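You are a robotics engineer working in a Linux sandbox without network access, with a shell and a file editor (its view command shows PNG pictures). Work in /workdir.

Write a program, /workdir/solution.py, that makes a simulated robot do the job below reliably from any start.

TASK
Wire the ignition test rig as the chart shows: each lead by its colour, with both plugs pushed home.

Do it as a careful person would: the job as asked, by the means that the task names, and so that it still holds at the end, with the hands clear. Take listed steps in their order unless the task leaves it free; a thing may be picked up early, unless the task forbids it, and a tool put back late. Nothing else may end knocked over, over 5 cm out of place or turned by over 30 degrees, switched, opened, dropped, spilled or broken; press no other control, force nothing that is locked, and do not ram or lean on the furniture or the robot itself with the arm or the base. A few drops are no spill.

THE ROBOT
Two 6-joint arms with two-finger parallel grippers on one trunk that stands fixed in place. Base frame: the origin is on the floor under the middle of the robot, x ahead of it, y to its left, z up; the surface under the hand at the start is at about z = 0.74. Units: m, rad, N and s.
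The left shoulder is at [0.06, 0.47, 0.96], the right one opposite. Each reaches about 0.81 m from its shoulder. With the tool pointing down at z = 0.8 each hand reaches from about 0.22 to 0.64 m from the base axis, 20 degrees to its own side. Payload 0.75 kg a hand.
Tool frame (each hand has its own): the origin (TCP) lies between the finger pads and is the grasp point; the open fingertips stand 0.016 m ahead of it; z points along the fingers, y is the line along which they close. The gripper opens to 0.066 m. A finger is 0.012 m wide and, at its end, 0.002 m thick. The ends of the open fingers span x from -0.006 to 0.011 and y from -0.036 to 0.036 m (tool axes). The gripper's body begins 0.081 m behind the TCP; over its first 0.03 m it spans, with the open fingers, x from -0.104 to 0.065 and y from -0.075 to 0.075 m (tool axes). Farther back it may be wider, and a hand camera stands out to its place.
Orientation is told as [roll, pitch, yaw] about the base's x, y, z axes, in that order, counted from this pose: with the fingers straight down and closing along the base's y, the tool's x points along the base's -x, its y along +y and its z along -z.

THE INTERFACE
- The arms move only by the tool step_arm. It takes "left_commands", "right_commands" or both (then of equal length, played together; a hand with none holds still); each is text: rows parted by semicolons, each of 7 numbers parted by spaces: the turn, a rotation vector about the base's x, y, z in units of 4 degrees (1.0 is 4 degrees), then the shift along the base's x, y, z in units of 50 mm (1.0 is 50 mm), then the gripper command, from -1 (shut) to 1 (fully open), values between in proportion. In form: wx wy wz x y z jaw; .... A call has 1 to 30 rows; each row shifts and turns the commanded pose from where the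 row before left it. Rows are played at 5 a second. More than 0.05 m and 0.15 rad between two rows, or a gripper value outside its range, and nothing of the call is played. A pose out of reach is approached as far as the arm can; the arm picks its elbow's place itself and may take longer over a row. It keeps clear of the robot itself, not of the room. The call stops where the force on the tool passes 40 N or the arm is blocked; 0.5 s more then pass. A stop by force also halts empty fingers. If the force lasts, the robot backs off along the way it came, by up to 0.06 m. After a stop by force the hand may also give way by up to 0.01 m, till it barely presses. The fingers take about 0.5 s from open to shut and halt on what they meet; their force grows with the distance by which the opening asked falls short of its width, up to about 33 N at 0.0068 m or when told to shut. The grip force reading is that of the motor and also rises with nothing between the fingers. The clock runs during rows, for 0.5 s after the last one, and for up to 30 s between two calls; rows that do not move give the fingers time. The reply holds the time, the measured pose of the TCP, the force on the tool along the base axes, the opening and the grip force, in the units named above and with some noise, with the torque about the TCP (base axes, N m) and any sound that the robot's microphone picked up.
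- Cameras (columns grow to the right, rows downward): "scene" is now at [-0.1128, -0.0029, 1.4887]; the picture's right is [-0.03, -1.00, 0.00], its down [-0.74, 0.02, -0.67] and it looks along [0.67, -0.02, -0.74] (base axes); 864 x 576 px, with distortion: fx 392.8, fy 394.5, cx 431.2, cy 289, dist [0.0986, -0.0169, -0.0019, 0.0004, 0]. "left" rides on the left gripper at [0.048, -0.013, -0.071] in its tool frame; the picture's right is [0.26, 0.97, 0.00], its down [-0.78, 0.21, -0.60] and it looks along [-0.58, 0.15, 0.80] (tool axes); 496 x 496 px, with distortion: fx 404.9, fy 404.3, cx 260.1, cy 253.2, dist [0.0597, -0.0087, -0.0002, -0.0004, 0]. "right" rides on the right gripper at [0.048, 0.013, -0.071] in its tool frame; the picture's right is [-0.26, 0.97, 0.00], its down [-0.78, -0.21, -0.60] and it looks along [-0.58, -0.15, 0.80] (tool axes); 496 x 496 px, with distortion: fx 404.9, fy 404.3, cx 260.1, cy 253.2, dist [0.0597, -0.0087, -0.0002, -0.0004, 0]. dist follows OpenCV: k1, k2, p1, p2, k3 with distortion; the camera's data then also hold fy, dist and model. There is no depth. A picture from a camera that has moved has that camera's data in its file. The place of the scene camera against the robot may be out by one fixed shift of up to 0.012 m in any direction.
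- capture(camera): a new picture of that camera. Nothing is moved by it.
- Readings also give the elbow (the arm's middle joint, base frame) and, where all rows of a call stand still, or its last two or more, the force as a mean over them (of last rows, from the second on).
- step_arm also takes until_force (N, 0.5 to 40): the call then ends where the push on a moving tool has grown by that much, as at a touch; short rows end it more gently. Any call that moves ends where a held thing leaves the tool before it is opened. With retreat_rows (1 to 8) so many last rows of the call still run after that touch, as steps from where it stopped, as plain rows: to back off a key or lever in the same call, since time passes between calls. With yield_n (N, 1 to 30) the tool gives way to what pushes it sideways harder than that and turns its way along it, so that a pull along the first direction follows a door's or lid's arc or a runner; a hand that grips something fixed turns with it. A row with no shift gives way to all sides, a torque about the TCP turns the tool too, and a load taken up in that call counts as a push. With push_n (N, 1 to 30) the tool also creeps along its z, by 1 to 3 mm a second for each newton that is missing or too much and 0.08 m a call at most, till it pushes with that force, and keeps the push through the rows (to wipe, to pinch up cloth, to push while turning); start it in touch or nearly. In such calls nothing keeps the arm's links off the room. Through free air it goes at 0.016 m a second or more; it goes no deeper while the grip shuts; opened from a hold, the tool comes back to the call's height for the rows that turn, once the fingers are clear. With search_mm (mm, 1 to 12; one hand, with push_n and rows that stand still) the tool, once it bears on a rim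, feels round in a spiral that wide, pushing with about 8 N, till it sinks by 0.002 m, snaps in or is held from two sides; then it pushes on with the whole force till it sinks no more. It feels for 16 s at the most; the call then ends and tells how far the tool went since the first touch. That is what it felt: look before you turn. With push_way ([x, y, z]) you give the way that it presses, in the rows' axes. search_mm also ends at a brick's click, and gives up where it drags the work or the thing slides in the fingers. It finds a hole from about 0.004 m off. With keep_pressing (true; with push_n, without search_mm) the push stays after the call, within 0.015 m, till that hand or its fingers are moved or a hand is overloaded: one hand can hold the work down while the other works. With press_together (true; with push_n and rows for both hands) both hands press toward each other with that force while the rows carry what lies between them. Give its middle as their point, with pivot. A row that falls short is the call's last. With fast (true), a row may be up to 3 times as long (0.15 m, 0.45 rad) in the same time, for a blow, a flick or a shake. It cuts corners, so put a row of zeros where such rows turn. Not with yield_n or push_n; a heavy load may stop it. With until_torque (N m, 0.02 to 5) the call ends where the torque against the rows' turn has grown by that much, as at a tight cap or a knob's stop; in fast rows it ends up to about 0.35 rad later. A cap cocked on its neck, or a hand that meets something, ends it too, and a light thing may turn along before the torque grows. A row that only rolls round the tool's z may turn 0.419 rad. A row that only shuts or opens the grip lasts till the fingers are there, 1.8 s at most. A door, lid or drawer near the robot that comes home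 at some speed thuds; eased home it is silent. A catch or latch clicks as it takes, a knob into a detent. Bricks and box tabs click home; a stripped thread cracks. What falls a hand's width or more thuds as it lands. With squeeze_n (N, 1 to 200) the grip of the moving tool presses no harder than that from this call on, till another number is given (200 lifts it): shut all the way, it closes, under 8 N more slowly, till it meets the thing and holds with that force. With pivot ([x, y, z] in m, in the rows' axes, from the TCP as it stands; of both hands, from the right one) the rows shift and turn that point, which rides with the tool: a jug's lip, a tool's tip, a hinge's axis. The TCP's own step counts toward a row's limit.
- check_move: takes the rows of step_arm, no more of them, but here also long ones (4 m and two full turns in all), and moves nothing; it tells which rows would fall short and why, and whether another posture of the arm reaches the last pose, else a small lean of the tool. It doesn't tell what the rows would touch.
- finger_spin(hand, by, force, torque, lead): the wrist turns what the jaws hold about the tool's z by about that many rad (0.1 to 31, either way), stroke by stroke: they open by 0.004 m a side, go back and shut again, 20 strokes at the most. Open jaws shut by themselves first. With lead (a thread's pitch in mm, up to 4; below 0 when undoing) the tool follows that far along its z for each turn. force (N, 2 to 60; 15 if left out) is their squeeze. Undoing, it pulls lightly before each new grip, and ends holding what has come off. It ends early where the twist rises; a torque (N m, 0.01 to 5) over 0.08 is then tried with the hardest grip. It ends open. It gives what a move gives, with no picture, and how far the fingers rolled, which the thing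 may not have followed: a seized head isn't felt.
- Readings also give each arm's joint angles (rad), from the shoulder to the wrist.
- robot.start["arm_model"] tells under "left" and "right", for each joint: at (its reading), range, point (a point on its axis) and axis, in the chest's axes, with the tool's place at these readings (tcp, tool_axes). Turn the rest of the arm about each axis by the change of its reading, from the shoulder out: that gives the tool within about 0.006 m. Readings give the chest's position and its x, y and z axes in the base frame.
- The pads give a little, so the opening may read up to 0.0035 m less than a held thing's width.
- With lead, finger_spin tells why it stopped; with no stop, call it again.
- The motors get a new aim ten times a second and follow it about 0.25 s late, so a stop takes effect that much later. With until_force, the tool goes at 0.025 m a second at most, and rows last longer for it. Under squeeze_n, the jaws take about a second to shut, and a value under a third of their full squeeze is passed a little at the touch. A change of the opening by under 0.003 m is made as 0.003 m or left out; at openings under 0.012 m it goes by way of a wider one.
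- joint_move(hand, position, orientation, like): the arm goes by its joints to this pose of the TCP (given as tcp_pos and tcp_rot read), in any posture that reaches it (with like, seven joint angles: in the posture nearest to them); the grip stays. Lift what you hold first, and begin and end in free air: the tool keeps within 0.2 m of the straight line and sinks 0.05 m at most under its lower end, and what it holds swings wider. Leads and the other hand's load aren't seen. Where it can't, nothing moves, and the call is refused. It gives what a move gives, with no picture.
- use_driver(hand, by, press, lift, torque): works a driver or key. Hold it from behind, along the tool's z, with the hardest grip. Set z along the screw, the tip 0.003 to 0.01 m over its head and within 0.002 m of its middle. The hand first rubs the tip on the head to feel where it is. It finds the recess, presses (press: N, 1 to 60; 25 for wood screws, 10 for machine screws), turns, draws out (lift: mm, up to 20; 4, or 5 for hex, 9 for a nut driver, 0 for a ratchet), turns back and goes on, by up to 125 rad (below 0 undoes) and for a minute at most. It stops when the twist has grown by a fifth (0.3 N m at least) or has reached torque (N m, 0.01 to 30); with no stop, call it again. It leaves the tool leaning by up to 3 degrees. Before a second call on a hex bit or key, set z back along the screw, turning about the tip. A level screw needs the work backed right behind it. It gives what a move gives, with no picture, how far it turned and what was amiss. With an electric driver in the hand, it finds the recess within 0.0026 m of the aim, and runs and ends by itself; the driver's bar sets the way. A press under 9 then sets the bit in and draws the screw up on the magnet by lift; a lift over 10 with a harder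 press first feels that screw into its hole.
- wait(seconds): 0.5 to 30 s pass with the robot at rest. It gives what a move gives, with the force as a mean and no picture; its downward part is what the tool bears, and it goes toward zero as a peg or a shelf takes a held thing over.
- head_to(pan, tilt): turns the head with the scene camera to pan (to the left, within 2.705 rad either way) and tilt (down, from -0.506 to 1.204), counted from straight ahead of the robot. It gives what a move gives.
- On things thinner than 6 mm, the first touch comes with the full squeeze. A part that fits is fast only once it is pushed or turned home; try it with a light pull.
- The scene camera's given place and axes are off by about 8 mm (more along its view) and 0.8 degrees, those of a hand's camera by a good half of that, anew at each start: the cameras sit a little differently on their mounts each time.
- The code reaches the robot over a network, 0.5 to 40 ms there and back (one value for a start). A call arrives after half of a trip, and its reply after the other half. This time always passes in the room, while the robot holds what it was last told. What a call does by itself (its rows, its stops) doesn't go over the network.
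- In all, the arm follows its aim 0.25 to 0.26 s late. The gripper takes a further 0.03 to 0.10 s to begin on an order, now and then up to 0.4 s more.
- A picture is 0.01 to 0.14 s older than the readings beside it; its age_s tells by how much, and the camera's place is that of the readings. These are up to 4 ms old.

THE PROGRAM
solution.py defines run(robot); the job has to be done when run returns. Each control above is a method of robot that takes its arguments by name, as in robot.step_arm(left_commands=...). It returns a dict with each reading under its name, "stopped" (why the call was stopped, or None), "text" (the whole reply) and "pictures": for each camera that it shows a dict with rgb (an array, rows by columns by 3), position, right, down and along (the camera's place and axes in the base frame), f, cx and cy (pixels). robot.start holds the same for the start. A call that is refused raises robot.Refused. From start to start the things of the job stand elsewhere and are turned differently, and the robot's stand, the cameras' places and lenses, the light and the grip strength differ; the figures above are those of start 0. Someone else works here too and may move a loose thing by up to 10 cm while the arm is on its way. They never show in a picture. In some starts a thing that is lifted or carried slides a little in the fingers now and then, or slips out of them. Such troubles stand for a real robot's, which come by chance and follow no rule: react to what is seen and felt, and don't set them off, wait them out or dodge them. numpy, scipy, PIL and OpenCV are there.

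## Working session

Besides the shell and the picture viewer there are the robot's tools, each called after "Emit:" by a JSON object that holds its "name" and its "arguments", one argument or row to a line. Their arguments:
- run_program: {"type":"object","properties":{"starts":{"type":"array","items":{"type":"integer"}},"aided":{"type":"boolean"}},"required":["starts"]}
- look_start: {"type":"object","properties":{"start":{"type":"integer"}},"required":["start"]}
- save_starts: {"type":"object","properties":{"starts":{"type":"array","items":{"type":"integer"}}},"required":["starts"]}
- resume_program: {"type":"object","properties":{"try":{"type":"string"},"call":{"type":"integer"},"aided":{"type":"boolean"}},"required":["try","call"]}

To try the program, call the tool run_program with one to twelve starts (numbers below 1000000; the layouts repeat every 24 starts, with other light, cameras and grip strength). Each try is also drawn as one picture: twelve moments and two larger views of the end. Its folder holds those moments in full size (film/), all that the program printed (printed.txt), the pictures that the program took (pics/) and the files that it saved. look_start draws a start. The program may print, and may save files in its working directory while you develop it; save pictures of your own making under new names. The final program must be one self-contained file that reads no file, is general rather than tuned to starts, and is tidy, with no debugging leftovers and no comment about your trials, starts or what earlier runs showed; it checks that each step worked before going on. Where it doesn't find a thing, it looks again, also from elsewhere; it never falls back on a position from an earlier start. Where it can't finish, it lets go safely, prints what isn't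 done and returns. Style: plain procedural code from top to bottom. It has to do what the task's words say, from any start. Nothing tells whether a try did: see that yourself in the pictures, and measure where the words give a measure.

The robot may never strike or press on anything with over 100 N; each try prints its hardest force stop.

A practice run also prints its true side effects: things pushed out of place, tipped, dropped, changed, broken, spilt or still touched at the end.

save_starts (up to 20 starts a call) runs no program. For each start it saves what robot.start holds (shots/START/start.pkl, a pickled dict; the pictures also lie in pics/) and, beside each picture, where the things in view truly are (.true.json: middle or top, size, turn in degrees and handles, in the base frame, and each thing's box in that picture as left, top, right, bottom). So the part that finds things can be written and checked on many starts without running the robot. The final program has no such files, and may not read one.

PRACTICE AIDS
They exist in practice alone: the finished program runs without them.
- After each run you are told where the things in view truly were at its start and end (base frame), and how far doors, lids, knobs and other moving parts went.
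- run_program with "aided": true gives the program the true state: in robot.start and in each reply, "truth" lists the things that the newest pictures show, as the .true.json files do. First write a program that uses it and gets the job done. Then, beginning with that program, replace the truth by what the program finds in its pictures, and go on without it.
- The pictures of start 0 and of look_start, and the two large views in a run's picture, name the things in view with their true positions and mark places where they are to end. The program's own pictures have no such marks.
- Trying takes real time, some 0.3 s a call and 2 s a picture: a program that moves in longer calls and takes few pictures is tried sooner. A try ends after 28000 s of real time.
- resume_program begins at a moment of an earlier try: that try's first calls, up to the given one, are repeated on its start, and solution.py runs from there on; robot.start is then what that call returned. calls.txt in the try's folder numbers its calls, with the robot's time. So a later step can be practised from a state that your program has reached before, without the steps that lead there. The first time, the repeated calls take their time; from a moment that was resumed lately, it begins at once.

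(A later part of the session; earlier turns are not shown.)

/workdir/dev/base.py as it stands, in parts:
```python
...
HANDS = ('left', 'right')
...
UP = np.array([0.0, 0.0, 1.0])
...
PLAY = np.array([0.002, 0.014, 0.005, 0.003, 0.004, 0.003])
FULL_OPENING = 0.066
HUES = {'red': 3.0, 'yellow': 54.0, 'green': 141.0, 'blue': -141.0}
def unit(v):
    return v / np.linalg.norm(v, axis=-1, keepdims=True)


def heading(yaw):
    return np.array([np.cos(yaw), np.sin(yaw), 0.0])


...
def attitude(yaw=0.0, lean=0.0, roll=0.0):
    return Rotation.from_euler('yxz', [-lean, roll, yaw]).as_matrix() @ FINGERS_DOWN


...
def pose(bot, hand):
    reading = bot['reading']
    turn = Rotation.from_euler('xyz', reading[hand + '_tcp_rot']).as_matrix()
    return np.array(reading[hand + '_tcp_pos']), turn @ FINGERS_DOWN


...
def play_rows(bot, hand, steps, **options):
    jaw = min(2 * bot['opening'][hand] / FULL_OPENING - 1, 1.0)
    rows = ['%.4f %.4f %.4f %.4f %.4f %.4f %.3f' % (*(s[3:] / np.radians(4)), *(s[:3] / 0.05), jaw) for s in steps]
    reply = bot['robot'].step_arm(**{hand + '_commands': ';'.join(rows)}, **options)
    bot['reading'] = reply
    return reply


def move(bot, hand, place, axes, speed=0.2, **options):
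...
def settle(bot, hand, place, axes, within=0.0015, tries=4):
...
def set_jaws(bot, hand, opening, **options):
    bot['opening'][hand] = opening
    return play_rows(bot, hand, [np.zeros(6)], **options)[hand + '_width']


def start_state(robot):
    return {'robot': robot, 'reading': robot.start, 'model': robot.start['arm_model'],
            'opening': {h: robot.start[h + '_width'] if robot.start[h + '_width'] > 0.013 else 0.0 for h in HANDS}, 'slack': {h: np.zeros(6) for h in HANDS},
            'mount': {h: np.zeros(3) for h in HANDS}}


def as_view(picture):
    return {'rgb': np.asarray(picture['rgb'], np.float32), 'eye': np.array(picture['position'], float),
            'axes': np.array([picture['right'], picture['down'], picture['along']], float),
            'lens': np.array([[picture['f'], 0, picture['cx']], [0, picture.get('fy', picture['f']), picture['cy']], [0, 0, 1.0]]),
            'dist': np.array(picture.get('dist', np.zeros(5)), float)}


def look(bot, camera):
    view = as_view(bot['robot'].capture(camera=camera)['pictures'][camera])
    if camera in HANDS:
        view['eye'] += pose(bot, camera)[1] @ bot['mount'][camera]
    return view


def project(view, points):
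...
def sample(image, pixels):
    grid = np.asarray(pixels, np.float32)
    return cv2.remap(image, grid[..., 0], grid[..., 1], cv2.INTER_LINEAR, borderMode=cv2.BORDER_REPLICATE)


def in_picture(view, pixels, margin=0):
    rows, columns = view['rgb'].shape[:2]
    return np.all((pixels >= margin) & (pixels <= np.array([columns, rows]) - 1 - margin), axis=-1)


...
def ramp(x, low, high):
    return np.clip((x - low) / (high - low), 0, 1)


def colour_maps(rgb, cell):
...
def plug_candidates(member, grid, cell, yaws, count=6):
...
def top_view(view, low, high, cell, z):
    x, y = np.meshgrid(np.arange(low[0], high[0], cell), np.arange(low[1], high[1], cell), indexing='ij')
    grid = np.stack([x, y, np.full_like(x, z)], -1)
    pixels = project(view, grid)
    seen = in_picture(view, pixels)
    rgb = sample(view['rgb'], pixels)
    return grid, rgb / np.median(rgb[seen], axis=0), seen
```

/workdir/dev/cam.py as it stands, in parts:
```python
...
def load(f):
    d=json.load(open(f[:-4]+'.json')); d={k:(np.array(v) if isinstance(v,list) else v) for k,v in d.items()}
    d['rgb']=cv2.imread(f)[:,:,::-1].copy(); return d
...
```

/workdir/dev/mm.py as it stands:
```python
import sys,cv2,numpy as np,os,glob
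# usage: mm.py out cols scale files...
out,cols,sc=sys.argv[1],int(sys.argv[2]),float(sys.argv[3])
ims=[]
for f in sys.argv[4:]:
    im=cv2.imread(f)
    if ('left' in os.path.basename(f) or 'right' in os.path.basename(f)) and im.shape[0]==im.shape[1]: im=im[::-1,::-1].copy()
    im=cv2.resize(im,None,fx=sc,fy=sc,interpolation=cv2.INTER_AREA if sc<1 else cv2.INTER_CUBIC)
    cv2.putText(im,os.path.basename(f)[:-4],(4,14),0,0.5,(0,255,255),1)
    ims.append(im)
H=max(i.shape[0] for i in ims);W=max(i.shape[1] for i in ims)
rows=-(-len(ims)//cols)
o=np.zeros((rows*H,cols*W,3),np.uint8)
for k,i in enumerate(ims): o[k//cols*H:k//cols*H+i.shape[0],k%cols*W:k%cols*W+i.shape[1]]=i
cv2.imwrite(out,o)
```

View /workdir/dev/a.png

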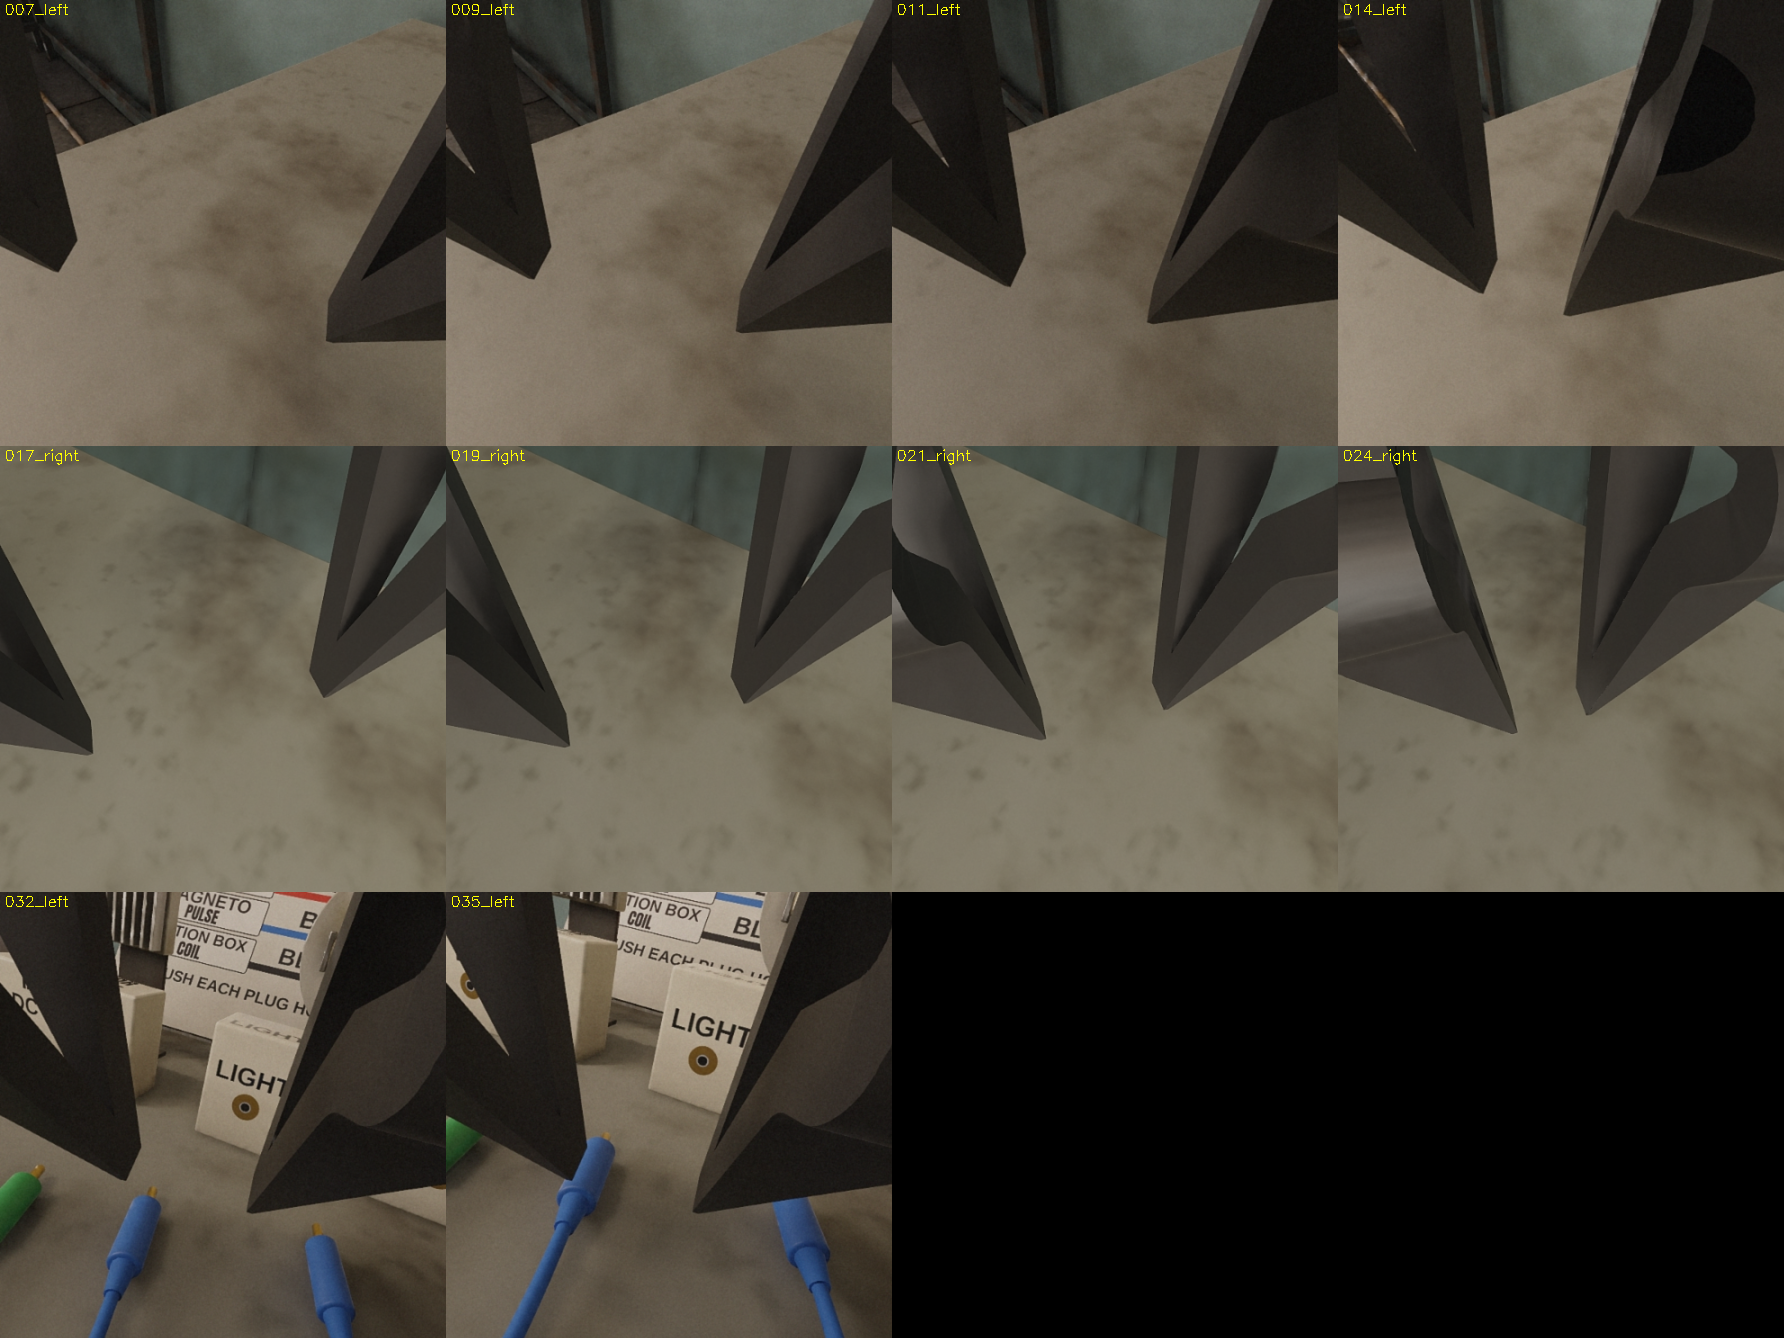

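```bash
cd /workdir/dev; cat >> base.py <<'E'


def outward(view, points, inner):
    """Pixels of outline points, and unit normals there, given neighbours along the outline and points inside."""
    pixels = project(view, points[0])
    along = unit(project(view, points[1]) - pixels)
    normals = along[:, ::-1] * [1, -1]
    return pixels, normals * np.sign(((pixels - project(view, inner)) * normals).sum(-1))[:, None]


def find_edges(image, pixels, normals, reach, contrast):
    steps = np.arange(-reach - 2, reach + 2.01, 0.5)
    lines = pixels[:, None] + normals[:, None] * steps[:, None]
    sideways = normals[:, None, ::-1] * [1.0, -1.0]
    profiles = sum(sample(image, lines + k * sideways) for k in (-1, 0, 1)) / 3
    strength = contrast(profiles[:, :-4], profiles[:, 4:])
    steps = steps[2:-2]
    peak = np.zeros(strength.shape, bool)
    peak[:, 1:-1] = (strength[:, 1:-1] >= strength[:, :-2]) & (strength[:, 1:-1] > strength[:, 2:])
    best = np.clip((strength * peak * (1 - 0.4 * (steps / (reach + 1)) ** 2)).argmax(1), 1, len(steps) - 2)
    rows = np.arange(len(pixels))
    a, b, c = (strength[rows, best + k] for k in (-1, 0, 1))
    offset = steps[best] + 0.25 * np.clip((a - c) / np.minimum(a - 2 * b + c, -1e-6), -1, 1)
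    return offset, np.maximum(b, 0) * peak[rows, best]
E
cat > t6.py <<'E'
from base import *
import json,pickle
np.set_printoptions(precision=4,suppress=True,linewidth=200)
def loadv(f):
    d=json.load(open(f[:-4]+'.json')); d['rgb']=cv2.imread(f)[:,:,::-1]; return as_view(d)
def toolview(v,h,m):
    s=1 if h=='left' else -1
    al=unit(np.array([-0.578,0.153*s,0.802])); r=unit(np.array([0.256*s,0.967,0])); r=unit(r-al*(r@al)); A=np.array([r,np.cross(al,r),al])
    A=A@Rotation.from_rotvec(m[3:]).as_matrix().T
    return dict(v,eye=np.array([0.048,-0.013*s,-0.071])+m[:3],axes=A)
def finger(v,g,w):
    xF,xB,zT,a,b,c,th=g
    P=[];Q=[];I=[]
    for s in (1,-1):
        F=np.array([xF,s*w/2,zT]);B=np.array([xB,s*w/2,zT]);O=B+[0,s*th,0]
        for p0,d,ts in ((F,np.array([-a,0,-1]),np.linspace(0.001,0.03,16)),(F,unit(B-F),np.linspace(0.15,0.85,8)*(xB-xF)),(O,np.array([b,s*c,-1]),np.linspace(0.001,0.025,16))):
            for t in ts: P.append(p0+t*d);Q.append(p0+(t+0.001)*d);I.append([(xF+xB)/2,s*(w/2+0.001),zT-0.015])
    return outward(v,(np.array(P),np.array(Q)),np.array(I))
R='../runs/007_start0/pics/'
data=[('left',loadv(R+f'{n:03d}_left.png'),w) for n,w in zip((7,9,11),(0.0661,0.0502,0.0338))]+[('right',loadv(R+f'{n:03d}_right.png'),w) for n,w in zip((17,19,21),(0.0661,0.0502,0.0338))]
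# manual corners of the montage, scale .9, turned
man=[[(77,240),(59,271),(329,299),(327,341)],[(551,247),(534,278),(741,292),(737,331)],[(1026,253),(1010,286),(1154,285),(1148,322)],
     [(91,720),(93,753),(309,669),(324,697)],[(566,713),(570,746),(731,677),(744,703)],[(1042,707),(1046,739),(1153,683),(1164,709)]]
def res0(x):
    r=[]
    for k,(h,v,w) in enumerate(data):
        m=x[3:9] if h=='left' else x[9:15]
        uv=495-(np.array(man[k])-[k%3*446,k//3*446])/0.9
        P=[[x[0],w/2,x[2]],[x[1],w/2,x[2]],[x[0],-w/2,x[2]],[x[1],-w/2,x[2]]]
        r+=list((project(toolview(v,h,m),P)-uv).ravel())
    return np.r_[r,x[3:6]/0.003,x[6:9]/0.008,x[9:12]/0.003,x[12:]/0.008,(x[2]-0.016)/0.0005]
o=least_squares(res0,np.r_[-0.006,0.006,0.016,np.zeros(12)],x_scale=0.001);print(o.x,np.abs(o.fun).max())
x=np.r_[o.x[:3],0.25,0.25,0.3,0.002,o.x[3:]]
con=lambda a,b:(b.mean(-1)-a.mean(-1))/(b.mean(-1)+a.mean(-1)+10)
for reach in (25,15,8,4,3,2):
    obs=[]
    for h,v,w in data:
        tv=toolview(v,h,x[7:13] if h=='left' else x[13:])
        p,n=finger(tv,x[:7],w);off,st=find_edges(v['rgb'],p,n,reach,con)
        obs.append((p+n*off[:,None],n,(st>0.06)*in_picture(v,p,5)))
    def res(x):
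        r=[]
        for (h,v,w),(t,n,wt) in zip(data,obs):
            r+=list(((finger(toolview(v,h,x[7:13] if h=='left' else x[13:]),x[:7],w)[0]-t)*n).sum(1)*wt)
        return np.r_[np.array(r)*3,x[7:10]/0.003,x[10:13]/0.008,x[13:16]/0.003,x[16:]/0.008,(x[2]-0.016)/0.0005]
    o=least_squares(res,x,loss='soft_l1',x_scale=np.r_[[0.001]*3,0.1,0.1,0.1,0.001,[0.001]*12]);x=o.x
    print(reach,x,np.median(np.abs(o.fun))/3,np.percentile(np.abs(o.fun),90)/3)
ims=[]
for h,v,w in data:
    im=np.ascontiguousarray(v['rgb'][:,:,::-1]).astype(np.uint8)
    for p in finger(toolview(v,h,x[7:13] if h=='left' else x[13:]),x[:7],w)[0]: cv2.circle(im,(int(round(p[0])),int(round(p[1]))),1,(0,255,0),-1)
    ims.append(im[::-1,::-1][100:420])
cv2.imwrite('a.png',np.vstack([np.hstack(ims[:3]),np.hstack(ims[3:])]))
d=pickle.load(open('../shots/0/start.pkl','rb'))
for h in HANDS:
    T=np.array(d['arm_model'][h]['tool_axes']).T
    print(as_view(d['pictures'][h])['axes']@T)
E
python3 t6.py
```

```text
[-0.0011  0.0087  0.016  -0.0061 -0.0019  0.005   0.005  -0.0039 -0.0023  0.0061  0.0003 -0.0047  0.0007  0.0029  0.004 ] 2.035289241006878
25 [-0.0004  0.0096  0.016   0.1447  0.232   0.2894  0.0018 -0.0049  0.0025  0.0036  0.0478 -0.0013  0.0179  0.0049 -0.0034 -0.0067 -0.026   0.0306 -0.0113] 0.4725804423530682 3.0473191857738535
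15 [-0.0027  0.0073  0.016   0.1298  0.2541  0.31    0.0018 -0.0051  0.0019  0.0047  0.0416 -0.0268  0.0154  0.0051 -0.003  -0.0053 -0.023   0.0024 -0.01  ] 0.38816277688566725 2.169600157044282
8 [-0.0025  0.0075  0.016   0.1327  0.2518  0.3083  0.0018 -0.0052  0.0018  0.0045  0.0415 -0.0239  0.0154  0.0052 -0.003  -0.0054 -0.0228  0.0045 -0.0097] 0.39088214427056506 2.0243064073434462
4 [-0.0025  0.0075  0.016   0.1344  0.2505  0.314   0.0018 -0.0052  0.0016  0.0046  0.039  -0.0242  0.0141  0.0052 -0.0028 -0.0053 -0.0215  0.0039 -0.0088] 0.3673046383427448 1.8593189751581713
3 [-0.0024  0.0076  0.016   0.1384  0.249   0.316   0.0018 -0.0052  0.0014  0.0046  0.0375 -0.0229  0.0134  0.0052 -0.0028 -0.0053 -0.0214  0.0045 -0.0088] 0.35296425445901186 1.5996257228913187
2 [-0.0023  0.0077  0.016   0.1408  0.248   0.3169  0.0018 -0.0053  0.0014  0.0046  0.0371 -0.0218  0.0134  0.0053 -0.0029 -0.0053 -0.0218  0.0046 -0.0091] 0.3212539785082879 1.3480858315939541
[[ 0.2563  0.9666  0.0006]
 [-0.7757  0.2061 -0.5967]
 [-0.5769  0.1524  0.8026]]
[[-0.2561  0.9667  0.0003]
 [-0.7755 -0.2052 -0.5971]
 [-0.577  -0.1532  0.8023]]
```

View /workdir/dev/a.png

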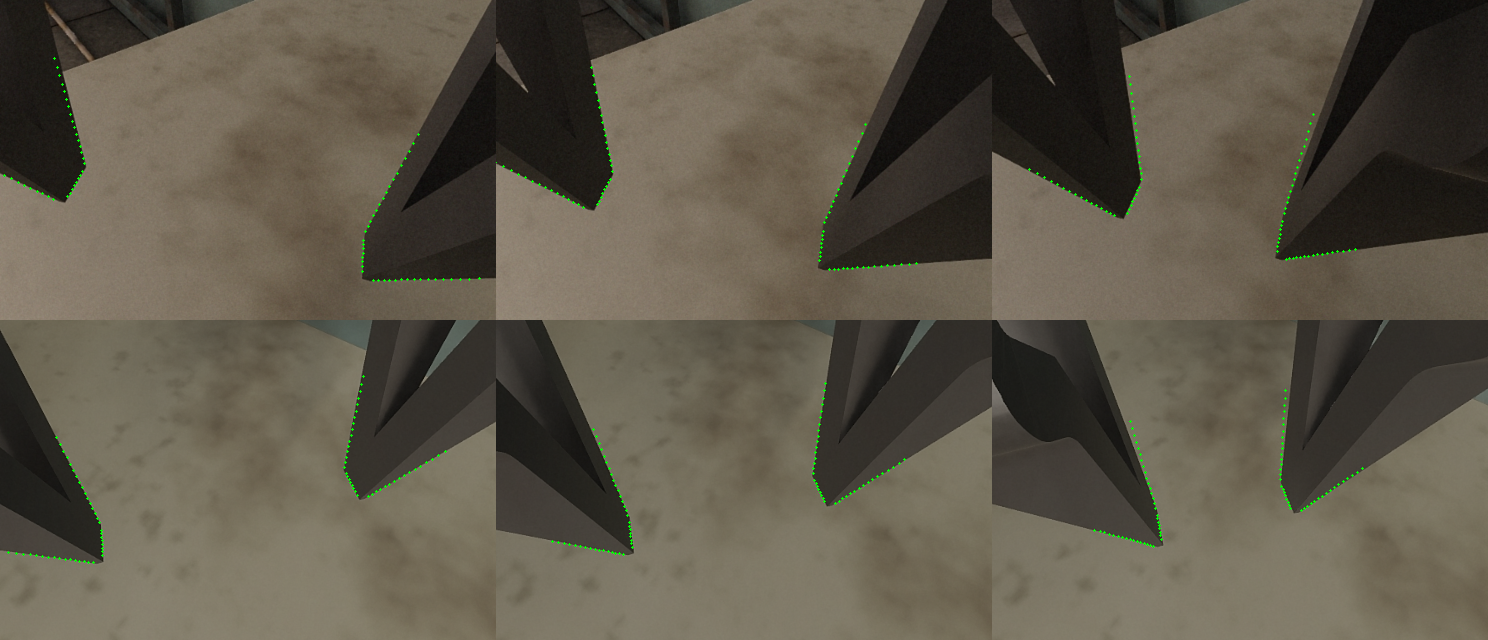

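```bash
cd /workdir/dev; python3 - <<'E'
s=open('t6.py').read()
s=s.replace("xF,xB,zT,a,b,c,th=g","xF,xB,zT,a,b,c,th,e,dy,dz=g").replace("F=np.array([xF,s*w/2,zT]);B=np.array([xB,s*w/2,zT])","F=np.array([xF,s*(w/2+dy),zT+dz]);B=np.array([xB,s*(w/2+dy),zT])").replace("[-a,0,-1]","[-a,s*e,-1]")
s=s.replace("0.3,0.002,o.x[3:]]","0.3,0.002,0.05,0,0,o.x[3:]]").replace("x[:7]","x[:10]").replace("x[7:13]","x[10:16]").replace("else x[13:]","else x[16:]")
s=s.replace("x[7:10]/0.003,x[10:13]/0.008,x[13:16]/0.003,x[16:]/0.008,(x[2]-0.016)/0.0005]","x[10:13]/0.003,x[13:16]/0.004,x[16:19]/0.003,x[19:]/0.004,(x[2]-0.016)/0.0001,x[8]/0.001]").replace("0.1,0.1,0.1,0.001,[0.001]*12","0.1,0.1,0.1,0.001,0.1,0.001,0.001,[0.001]*12").replace("[-0.578,0.153*s,0.802]","[-0.577,0.1528*s,0.8024]")
open('t6.py','w').write(s)
E
python3 t6.py | head -8
```

```text
[-0.001   0.0088  0.016  -0.0061 -0.0019  0.005   0.0049 -0.004  -0.0022  0.0061  0.0002 -0.0047  0.0008  0.0028  0.0039] 2.0337785461207054
25 [-0.0014  0.0085  0.016   0.3608  0.2057  0.4159  0.0021  0.1042  0.0001  0.     -0.006  -0.0015  0.0044  0.01   -0.0041  0.0026  0.006   0.0014 -0.0054  0.0109  0.005   0.0081] 0.19518300930193608 0.7846843329851373
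15 [-0.0015  0.0084  0.016   0.3683  0.1994  0.4332  0.0023  0.1056  0.0002  0.     -0.006  -0.002   0.0044  0.0061 -0.0055  0.0012  0.006   0.0014 -0.0054  0.0109  0.0052  0.0078] 0.17726248171640865 0.5784688763458774
8 [-0.0014  0.0085  0.016   0.3636  0.1989  0.4346  0.0022  0.1006  0.0002  0.     -0.0059 -0.0025  0.0045  0.0015 -0.0058 -0.0014  0.0059  0.0011 -0.0054  0.0093  0.0059  0.0066] 0.15094289943614483 0.45290955894309876
4 [-0.0014  0.0085  0.016   0.361   0.1996  0.4324  0.0022  0.0993  0.0002  0.     -0.0059 -0.0026  0.0045  0.0007 -0.0061 -0.002   0.0059  0.0011 -0.0054  0.0089  0.006   0.0064] 0.1494323021193116 0.4057559729805194
3 [-0.0014  0.0085  0.016   0.361   0.1995  0.4327  0.0022  0.0993  0.0002  0.     -0.0059 -0.0026  0.0045  0.0007 -0.0061 -0.002   0.0059  0.0011 -0.0054  0.0089  0.0061  0.0064] 0.15130375206224497 0.41459088453880627
2 [-0.0014  0.0085  0.016   0.3611  0.1995  0.4325  0.0022  0.0993  0.0002  0.     -0.0059 -0.0026  0.0045  0.0006 -0.0061 -0.002   0.0059  0.0011 -0.0054  0.0089  0.0061  0.0064] 0.1533870051798826 0.41521360183035627
[[ 0.2563  0.9666  0.0006]
```

```bash
cd /workdir/dev; cat >> base.py <<'E'


def tool_view(view, place, axes):
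    """The same picture with its camera told in the tool's frame."""
    return dict(view, eye=(view['eye'] - place) @ axes, axes=view['axes'] @ axes)


def finger_outline(opening):
    points, ahead, inner = [], [], []
    for side in (1, -1):
        face = side * (opening / 2 + 0.0002)
        front, rear = np.array([TIP_X[0], face, TIP_Z]), np.array([TIP_X[1], face, TIP_Z])
        for corner, way, lengths in ((front, [-0.361, side * 0.099, -1], np.linspace(0.001, 0.03, 16)),
                                     (front, [1, 0, 0], np.linspace(0.0015, 0.0085, 10)),
                                     (rear + [0, side * 0.0022, 0], [0.2, side * 0.433, -1], np.linspace(0.001, 0.025, 16))):
            points += list(corner + np.outer(lengths, way))
            ahead += list(corner + np.outer(lengths + 0.001, way))
            inner += [(front + rear) / 2 + [0, side * 0.001, -0.015]] * len(lengths)
    return np.array([points, ahead]), np.array(inner)


def darker_inside(inside, outside):
    a, b = inside.mean(-1), outside.mean(-1)
    return (b - a) / (a + b + 10)


def any_step(inside, outside):
    return np.linalg.norm(outside - inside, axis=-1) / (inside.mean(-1) + outside.mean(-1) + 20)


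def fit_mount(view, opening):
    points, inner = finger_outline(opening)
    normals = outward(view, points, inner)[1]
    smooth = cv2.GaussianBlur(view['rgb'], (0, 0), 1.5)
    span = np.arange(-0.012, 0.0121, 0.001)
    shifts = np.stack(np.meshgrid(span, span, span), -1).reshape(-1, 3)
    pixels = project(view, points[0] - shifts[:, None])
    step = darker_inside(sample(smooth, pixels - 3 * normals), sample(smooth, pixels + 3 * normals))
    shift = shifts[np.minimum(np.abs(step) + step / 2, 0.15).mean(1).argmax()]
    for reach in (6, 3, 2):
        pixels = project(view, points[0] - shift)
        offset, strength = find_edges(view['rgb'], pixels, normals, reach, any_step)
        edges = pixels + normals * offset[:, None]
        fit = least_squares(lambda s: ((project(view, points[0] - s) - edges) * normals).sum(1) * ramp(strength, 0.02, 0.08),
                            shift, loss='cauchy', f_scale=0.5, x_scale=0.001)
        shift = fit.x
    return shift, np.mean((np.abs(fit.fun) < 0.8) & (strength > 0.03))
E
sed -i 's/^FULL_OPENING = 0.066/FULL_OPENING = 0.066\nTIP_X, TIP_Z = (-0.0014, 0.0085), 0.016/' base.py
cat > t7.py <<'E'
from base import *
import pickle
np.set_printoptions(precision=1,suppress=True,linewidth=200)
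R=[]
for s in range(24):
    d=pickle.load(open(f'../shots/{s}/start.pkl','rb'))
    o=''
    for h in HANDS:
        sg=1 if h=='left' else -1
        v=as_view(d['pictures'][h]); v['eye']=np.array([0.048,-0.013*sg,-0.071]); v['axes']=np.array([[0.2562*sg,0.9666,0],[-0.7756,0.2056*sg,-0.5969],[-0.577,0.1528*sg,0.8024]])
        m,q=fit_mount(v,0.066);R.append(m); o+=f' {m*1000} {q:.2f}'
    print(s,o)
R=np.array(R)*1000;print(R[::2].mean(0),R[1::2].mean(0),R.std(0))
E
python3 t7.py
```

```text
0  [-6.4 -2.5  4.4] 0.93 [ 6.5 -0.1 -5.3] 0.95
1  [ 0.8 -2.4  6.7] 0.82 [-8.8  1.2  2.1] 0.71
2  [ 0.3  3.2 -0.4] 0.87 [-4.9 -2.1 -2.9] 0.67
3  [ 1.8 -1.7  1.4] 0.98 [-8.5 -5.1  3.3] 0.90
4  [-3.1 -7.7  4.7] 0.63 [ 3.   2.  -1.3] 0.92
5  [0.5 0.6 3.3] 0.64 [ 3.6  3.9 -2.4] 0.80
6  [ 5.  -0.8 -4.4] 0.92 [-2.6  3.9 -0.2] 0.67
7  [-3.2  1.7  8.1] 0.79 [-2.7  2.8 -3.6] 0.71
8  [-4.7 -4.5 -0.7] 0.75 [ 4.2  0.4 -8.3] 0.75
9  [-2.4 -0.9  6.5] 0.90 [ 1.6  3.6 -4.2] 0.69
10  [ 2.   8.1 -1.7] 0.92 [ 2.6 -4.8 -2. ] 0.79
11  [ 2.7  3.2 -1. ] 0.65 [-1.6  3.8 -4.2] 0.98
12  [ 7.6 -2.3 -8.8] 0.80 [ 1.5 -3.  -1.1] 0.95
13  [ 1.9 -5.3 -7.3] 0.89 [-4.4 -4.  -3.1] 0.75
14  [ 3.8 -5.   1.6] 0.93 [ 1.7 -1.5 -8.5] 0.85
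15  [3.4 7.2 4.7] 0.85 [0.5 4.3 0.1] 0.92
16  [-2.8  2.7  3.8] 0.92 [-7.  -1.   3.5] 0.69
17  [5.7 2.2 6. ] 0.89 [ 3.5 -1.3  0.8] 0.94
18  [ 0.1 -1.1  0.1] 0.74 [  5.5  -4.1 -11.7] 0.95
19  [-2.8  1.2  3.2] 0.64 [ 8.1  3.5 -5.6] 0.93
20  [ 2.4  0.9 -4.1] 0.75 [  3.2  -0.7 -10.5] 0.82
21  [ 1.3  4.5 -1.1] 0.71 [ 7.2  0.2 -0.6] 0.68
22  [-0.7 -2.4 -5.1] 0.60 [-6.6  2.7  1.5] 0.89
23  [ 3.  -0.2 -1.4] 0.93 [2.9 2.8 0.7] 0.56
[ 0.7 -0.1  0.8] [ 0.3  0.3 -2.6] [4.2 3.4 4.6]
```

```bash
cd /workdir; cat > dev/e0.py <<'E'

def show(bot,h,tag=''):
    r=bot['reading']; print(tag,r[h+'_tcp_pos'],r[h+'_tcp_rot'],r[h+'_force'],r[h+'_width'],r['stopped'],[l for l in r['text'].split('\n') if not l.startswith(('left','right','chest','head','time'))],r['time_s'])
def truth(bot,name):
    for t in bot['robot'].wait(seconds=0.5).get('truth',[]):
        if name in t['name']: print('   ',t)
np.set_printoptions(precision=4,suppress=True)
E
cat > dev/e2.py <<'E'
def run(robot):
    bot=start_state(robot); 
    r=robot.wait(seconds=0.5); bot['reading']=r
    bot['mount']['left']=np.array([-6.4,-2.5,4.4])/1000
    h='left'
    p=np.array([0.414,0.107,0.746]); yaw=0.38
    A=attitude(yaw,0.4,-0.1)
    settle(bot,h,p+0.05*UP-0.01*heading(yaw),A)
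    v=look(bot,h)
    grid,rgb,seen=top_view(v,p[:2]-0.06,p[:2]+0.06,0.001,0.746)
    f=plug_candidates(colour_maps(rgb,0.001)['blue']*seen,grid,0.001,yaw+np.radians(np.arange(-30,30,2)),2)
    print(f)
    f=min(f,key=lambda f:np.linalg.norm(f['place']-p)); p=f['place']; yaw=f['yaw']
    A=attitude(yaw,0.4,-0.1)
    set_jaws(bot,h,0.024)
    tip=np.array([0.0035,0,0.013])
    g=p-A@tip
    settle(bot,h,g+0.02*UP,A); show(bot,h); look(bot,h)
    for i in range(11):
        play_rows(bot,h,[np.array([0,0,-0.0015,0,0,0])]*2); show(bot,h,'down')
    look(bot,h)
    play_rows(bot,h,[np.array([0,0,0.004,0,0,0])]*2); show(bot,h,'relax')
    set_jaws(bot,h,0); show(bot,h,'shut'); look(bot,h)
    move(bot,h,pose(bot,h)[0]+0.025*UP,A); show(bot,h,'up'); look(bot,h)
    look(bot,'scene'); truth(bot,'blue')
E
cat dev/base.py dev/e0.py dev/e2.py > solution.py
cat > dev/see.sh <<'E'
#!/bin/bash
# see.sh run cols scale [first last] : montage of the program's pictures
cd /workdir/runs/$1*/pics; f=$(ls *.png | grep -v ^000 | grep "${6:-png}" | sort -n | awk -F_ -v a=${4:-0} -v b=${5:-99999} '$1+0>=a && $1+0<=b'); python3 /workdir/dev/mm.py /workdir/dev/a.png $2 $3 $f
E
chmod +x dev/see.sh
```

```text
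(no output)
```

Emit:
{"name": "resume_program", "arguments": {
  "try": "runs/007_start0",
  "call": 30,
  "aided": true
}}

```text
start 0: the program ran to its end; ended at 46 s after 29 calls; force stops 0; side effects: rig blue lead a is still touched; picture: runs/008_start0/film.png
truly, at the start (base frame, m): green test lead middle [0.317, 0.142, 0.743]; green bullet plug middle [0.39, 0.201, 0.746], turned -74.0 degrees; green bullet plug middle [0.409, 0.133, 0.746], turned -74.0 degrees; yellow test lead middle [0.284, 0.265, 0.743]; yellow bullet plug middle [0.36, 0.32, 0.746], turned -76.0 degrees; yellow bullet plug middle [0.376, 0.252, 0.746], turned -76.0 degrees; red test lead middle [0.319, -0.268, 0.743]; red bullet plug middle [0.4, -0.205, 0.746], turned -72.0 degrees; red bullet plug middle [0.422, -0.272, 0.746], turned -72.0 degrees; blue test lead middle [0.35, 0.032, 0.743]; blue bullet plug middle [0.424, 0.089, 0.746], turned -74.0 degrees; blue bullet plug middle [0.443, 0.021, 0.746], turned -74.0 degrees; black test lead middle [0.299, -0.087, 0.743]; black bullet plug middle [0.382, -0.046, 0.746], turned -86.0 degrees; black bullet plug middle [0.387, -0.116, 0.746], turned -86.0 degrees
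truly, at the end (base frame, m): green test lead middle [0.317, 0.142, 0.743]; green bullet plug middle [0.39, 0.201, 0.746], turned -74.0 degrees; green bullet plug middle [0.409, 0.133, 0.746], turned -74.0 degrees; yellow test lead middle [0.284, 0.265, 0.743]; yellow bullet plug middle [0.36, 0.32, 0.746], turned -76.0 degrees; yellow bullet plug middle [0.376, 0.252, 0.746], turned -76.0 degrees; red test lead middle [0.319, -0.268, 0.743]; red bullet plug middle [0.4, -0.205, 0.746], turned -72.0 degrees; red bullet plug middle [0.422, -0.272, 0.746], turned -72.0 degrees; blue test lead middle [0.35, 0.032, 0.75]; blue bullet plug middle [0.423, 0.09, 0.768], turned -73.0 degrees; blue bullet plug middle [0.443, 0.021, 0.746], turned -74.0 degrees; black test lead middle [0.299, -0.087, 0.743]; black bullet plug middle [0.382, -0.046, 0.746], turned -86.0 degrees; black bullet plug middle [0.387, -0.116, 0.746], turned -86.0 degrees; wiring chart middle [0.776, 0.085, 0.873], turned -88.0 degrees
[{'place': array([0.423, 0.107, 0.746]), 'yaw': np.float64(0.41490658503988653), 'score': 0.9644959568977356}, {'place': array([0.441, 0.114, 0.746]), 'yaw': np.float64(0.3799999999999999), 'score': 0.44854047894477844}]
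 [0.4208, 0.1062, 0.7798] [-0.112, -0.398, 0.457] [-6.2, 8.6, 2.9] 0.0239 None [] 31.9
down [0.4208, 0.1072, 0.776] [-0.106, -0.396, 0.456] [-4.4, 6.3, 3.5] 0.0239 None [] 32.8
down [0.4209, 0.1072, 0.7731] [-0.105, -0.396, 0.456] [-4.9, 5.7, 3.2] 0.0239 None [] 33.8
down [0.4208, 0.1074, 0.7704] [-0.105, -0.396, 0.456] [-4.8, 4.7, 4.7] 0.0239 None [] 34.7
down [0.4209, 0.1072, 0.7676] [-0.106, -0.396, 0.456] [-3.9, 5.0, 3.0] 0.0239 None [] 35.6
down [0.4211, 0.1071, 0.7642] [-0.106, -0.396, 0.456] [-4.3, 5.0, 3.3] 0.0239 None [] 36.5
down [0.4218, 0.1069, 0.7618] [-0.11, -0.398, 0.457] [-3.2, 2.9, 3.5] 0.0239 None [] 37.4
down [0.4212, 0.1079, 0.7582] [-0.105, -0.396, 0.455] [-5.4, 6.5, 3.3] 0.0239 None [] 38.3
down [0.4215, 0.1075, 0.758] [-0.105, -0.398, 0.454] [-9.7, 11.1, 11.5] 0.0247 None [] 39.2
down [0.4217, 0.1071, 0.758] [-0.105, -0.401, 0.45] [-10.8, 12.2, 16.8] 0.0251 None [] 40.1
down [0.4218, 0.1068, 0.7579] [-0.105, -0.405, 0.449] [-13.0, 12.8, 20.9] 0.0258 None [] 41.0
down [0.4219, 0.1067, 0.7579] [-0.105, -0.407, 0.447] [-13.0, 11.3, 24.2] 0.0258 None [] 42.0
relax [0.4216, 0.1071, 0.7579] [-0.101, -0.405, 0.445] [-8.0, 9.0, 14.3] 0.0251 None [] 42.9
shut [0.4221, 0.1077, 0.7574] [-0.101, -0.405, 0.45] [-5.8, 7.4, 8.4] 0.0103 None [] 43.8
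up [0.4219, 0.1059, 0.7792] [-0.12, -0.395, 0.464] [6.2, -8.9, -5.7] 0.0103 None [] 44.5
    {'name': 'blue test lead', 'centre': [0.35, 0.032, 0.75], 'corners': [[0.303, 0.044, 0.749], [0.317, 0.001, 0.743], [0.421, 0.014, 0.746], [0.401, 0.084, 0.768]], 'top_z': 0.768}
    {'name': 'blue bullet plug', 'centre': [0.423, 0.09, 0.768], 'size': [0.012, 0.012, 0.05], 'yaw': -73.0, 'tilt': 91, 'foot_top_z': [0.761, 0.775]}
    {'name': 'blue bullet plug', 'centre': [0.443, 0.021, 0.746], 'size': [0.012, 0.012, 0.05], 'yaw': -74.0, 'tilt': 90, 'foot_top_z': [0.739, 0.753]}
```

```bash
cd /workdir; ls runs; tail -2 runs/008*/calls.txt; dev/see.sh 008 3 1 33 999 left
```

```text
002_start1
004_start0
005_start0
006_start0
007_start0
008_start0
58 44.6 s capture
59 45.6 s wait
```

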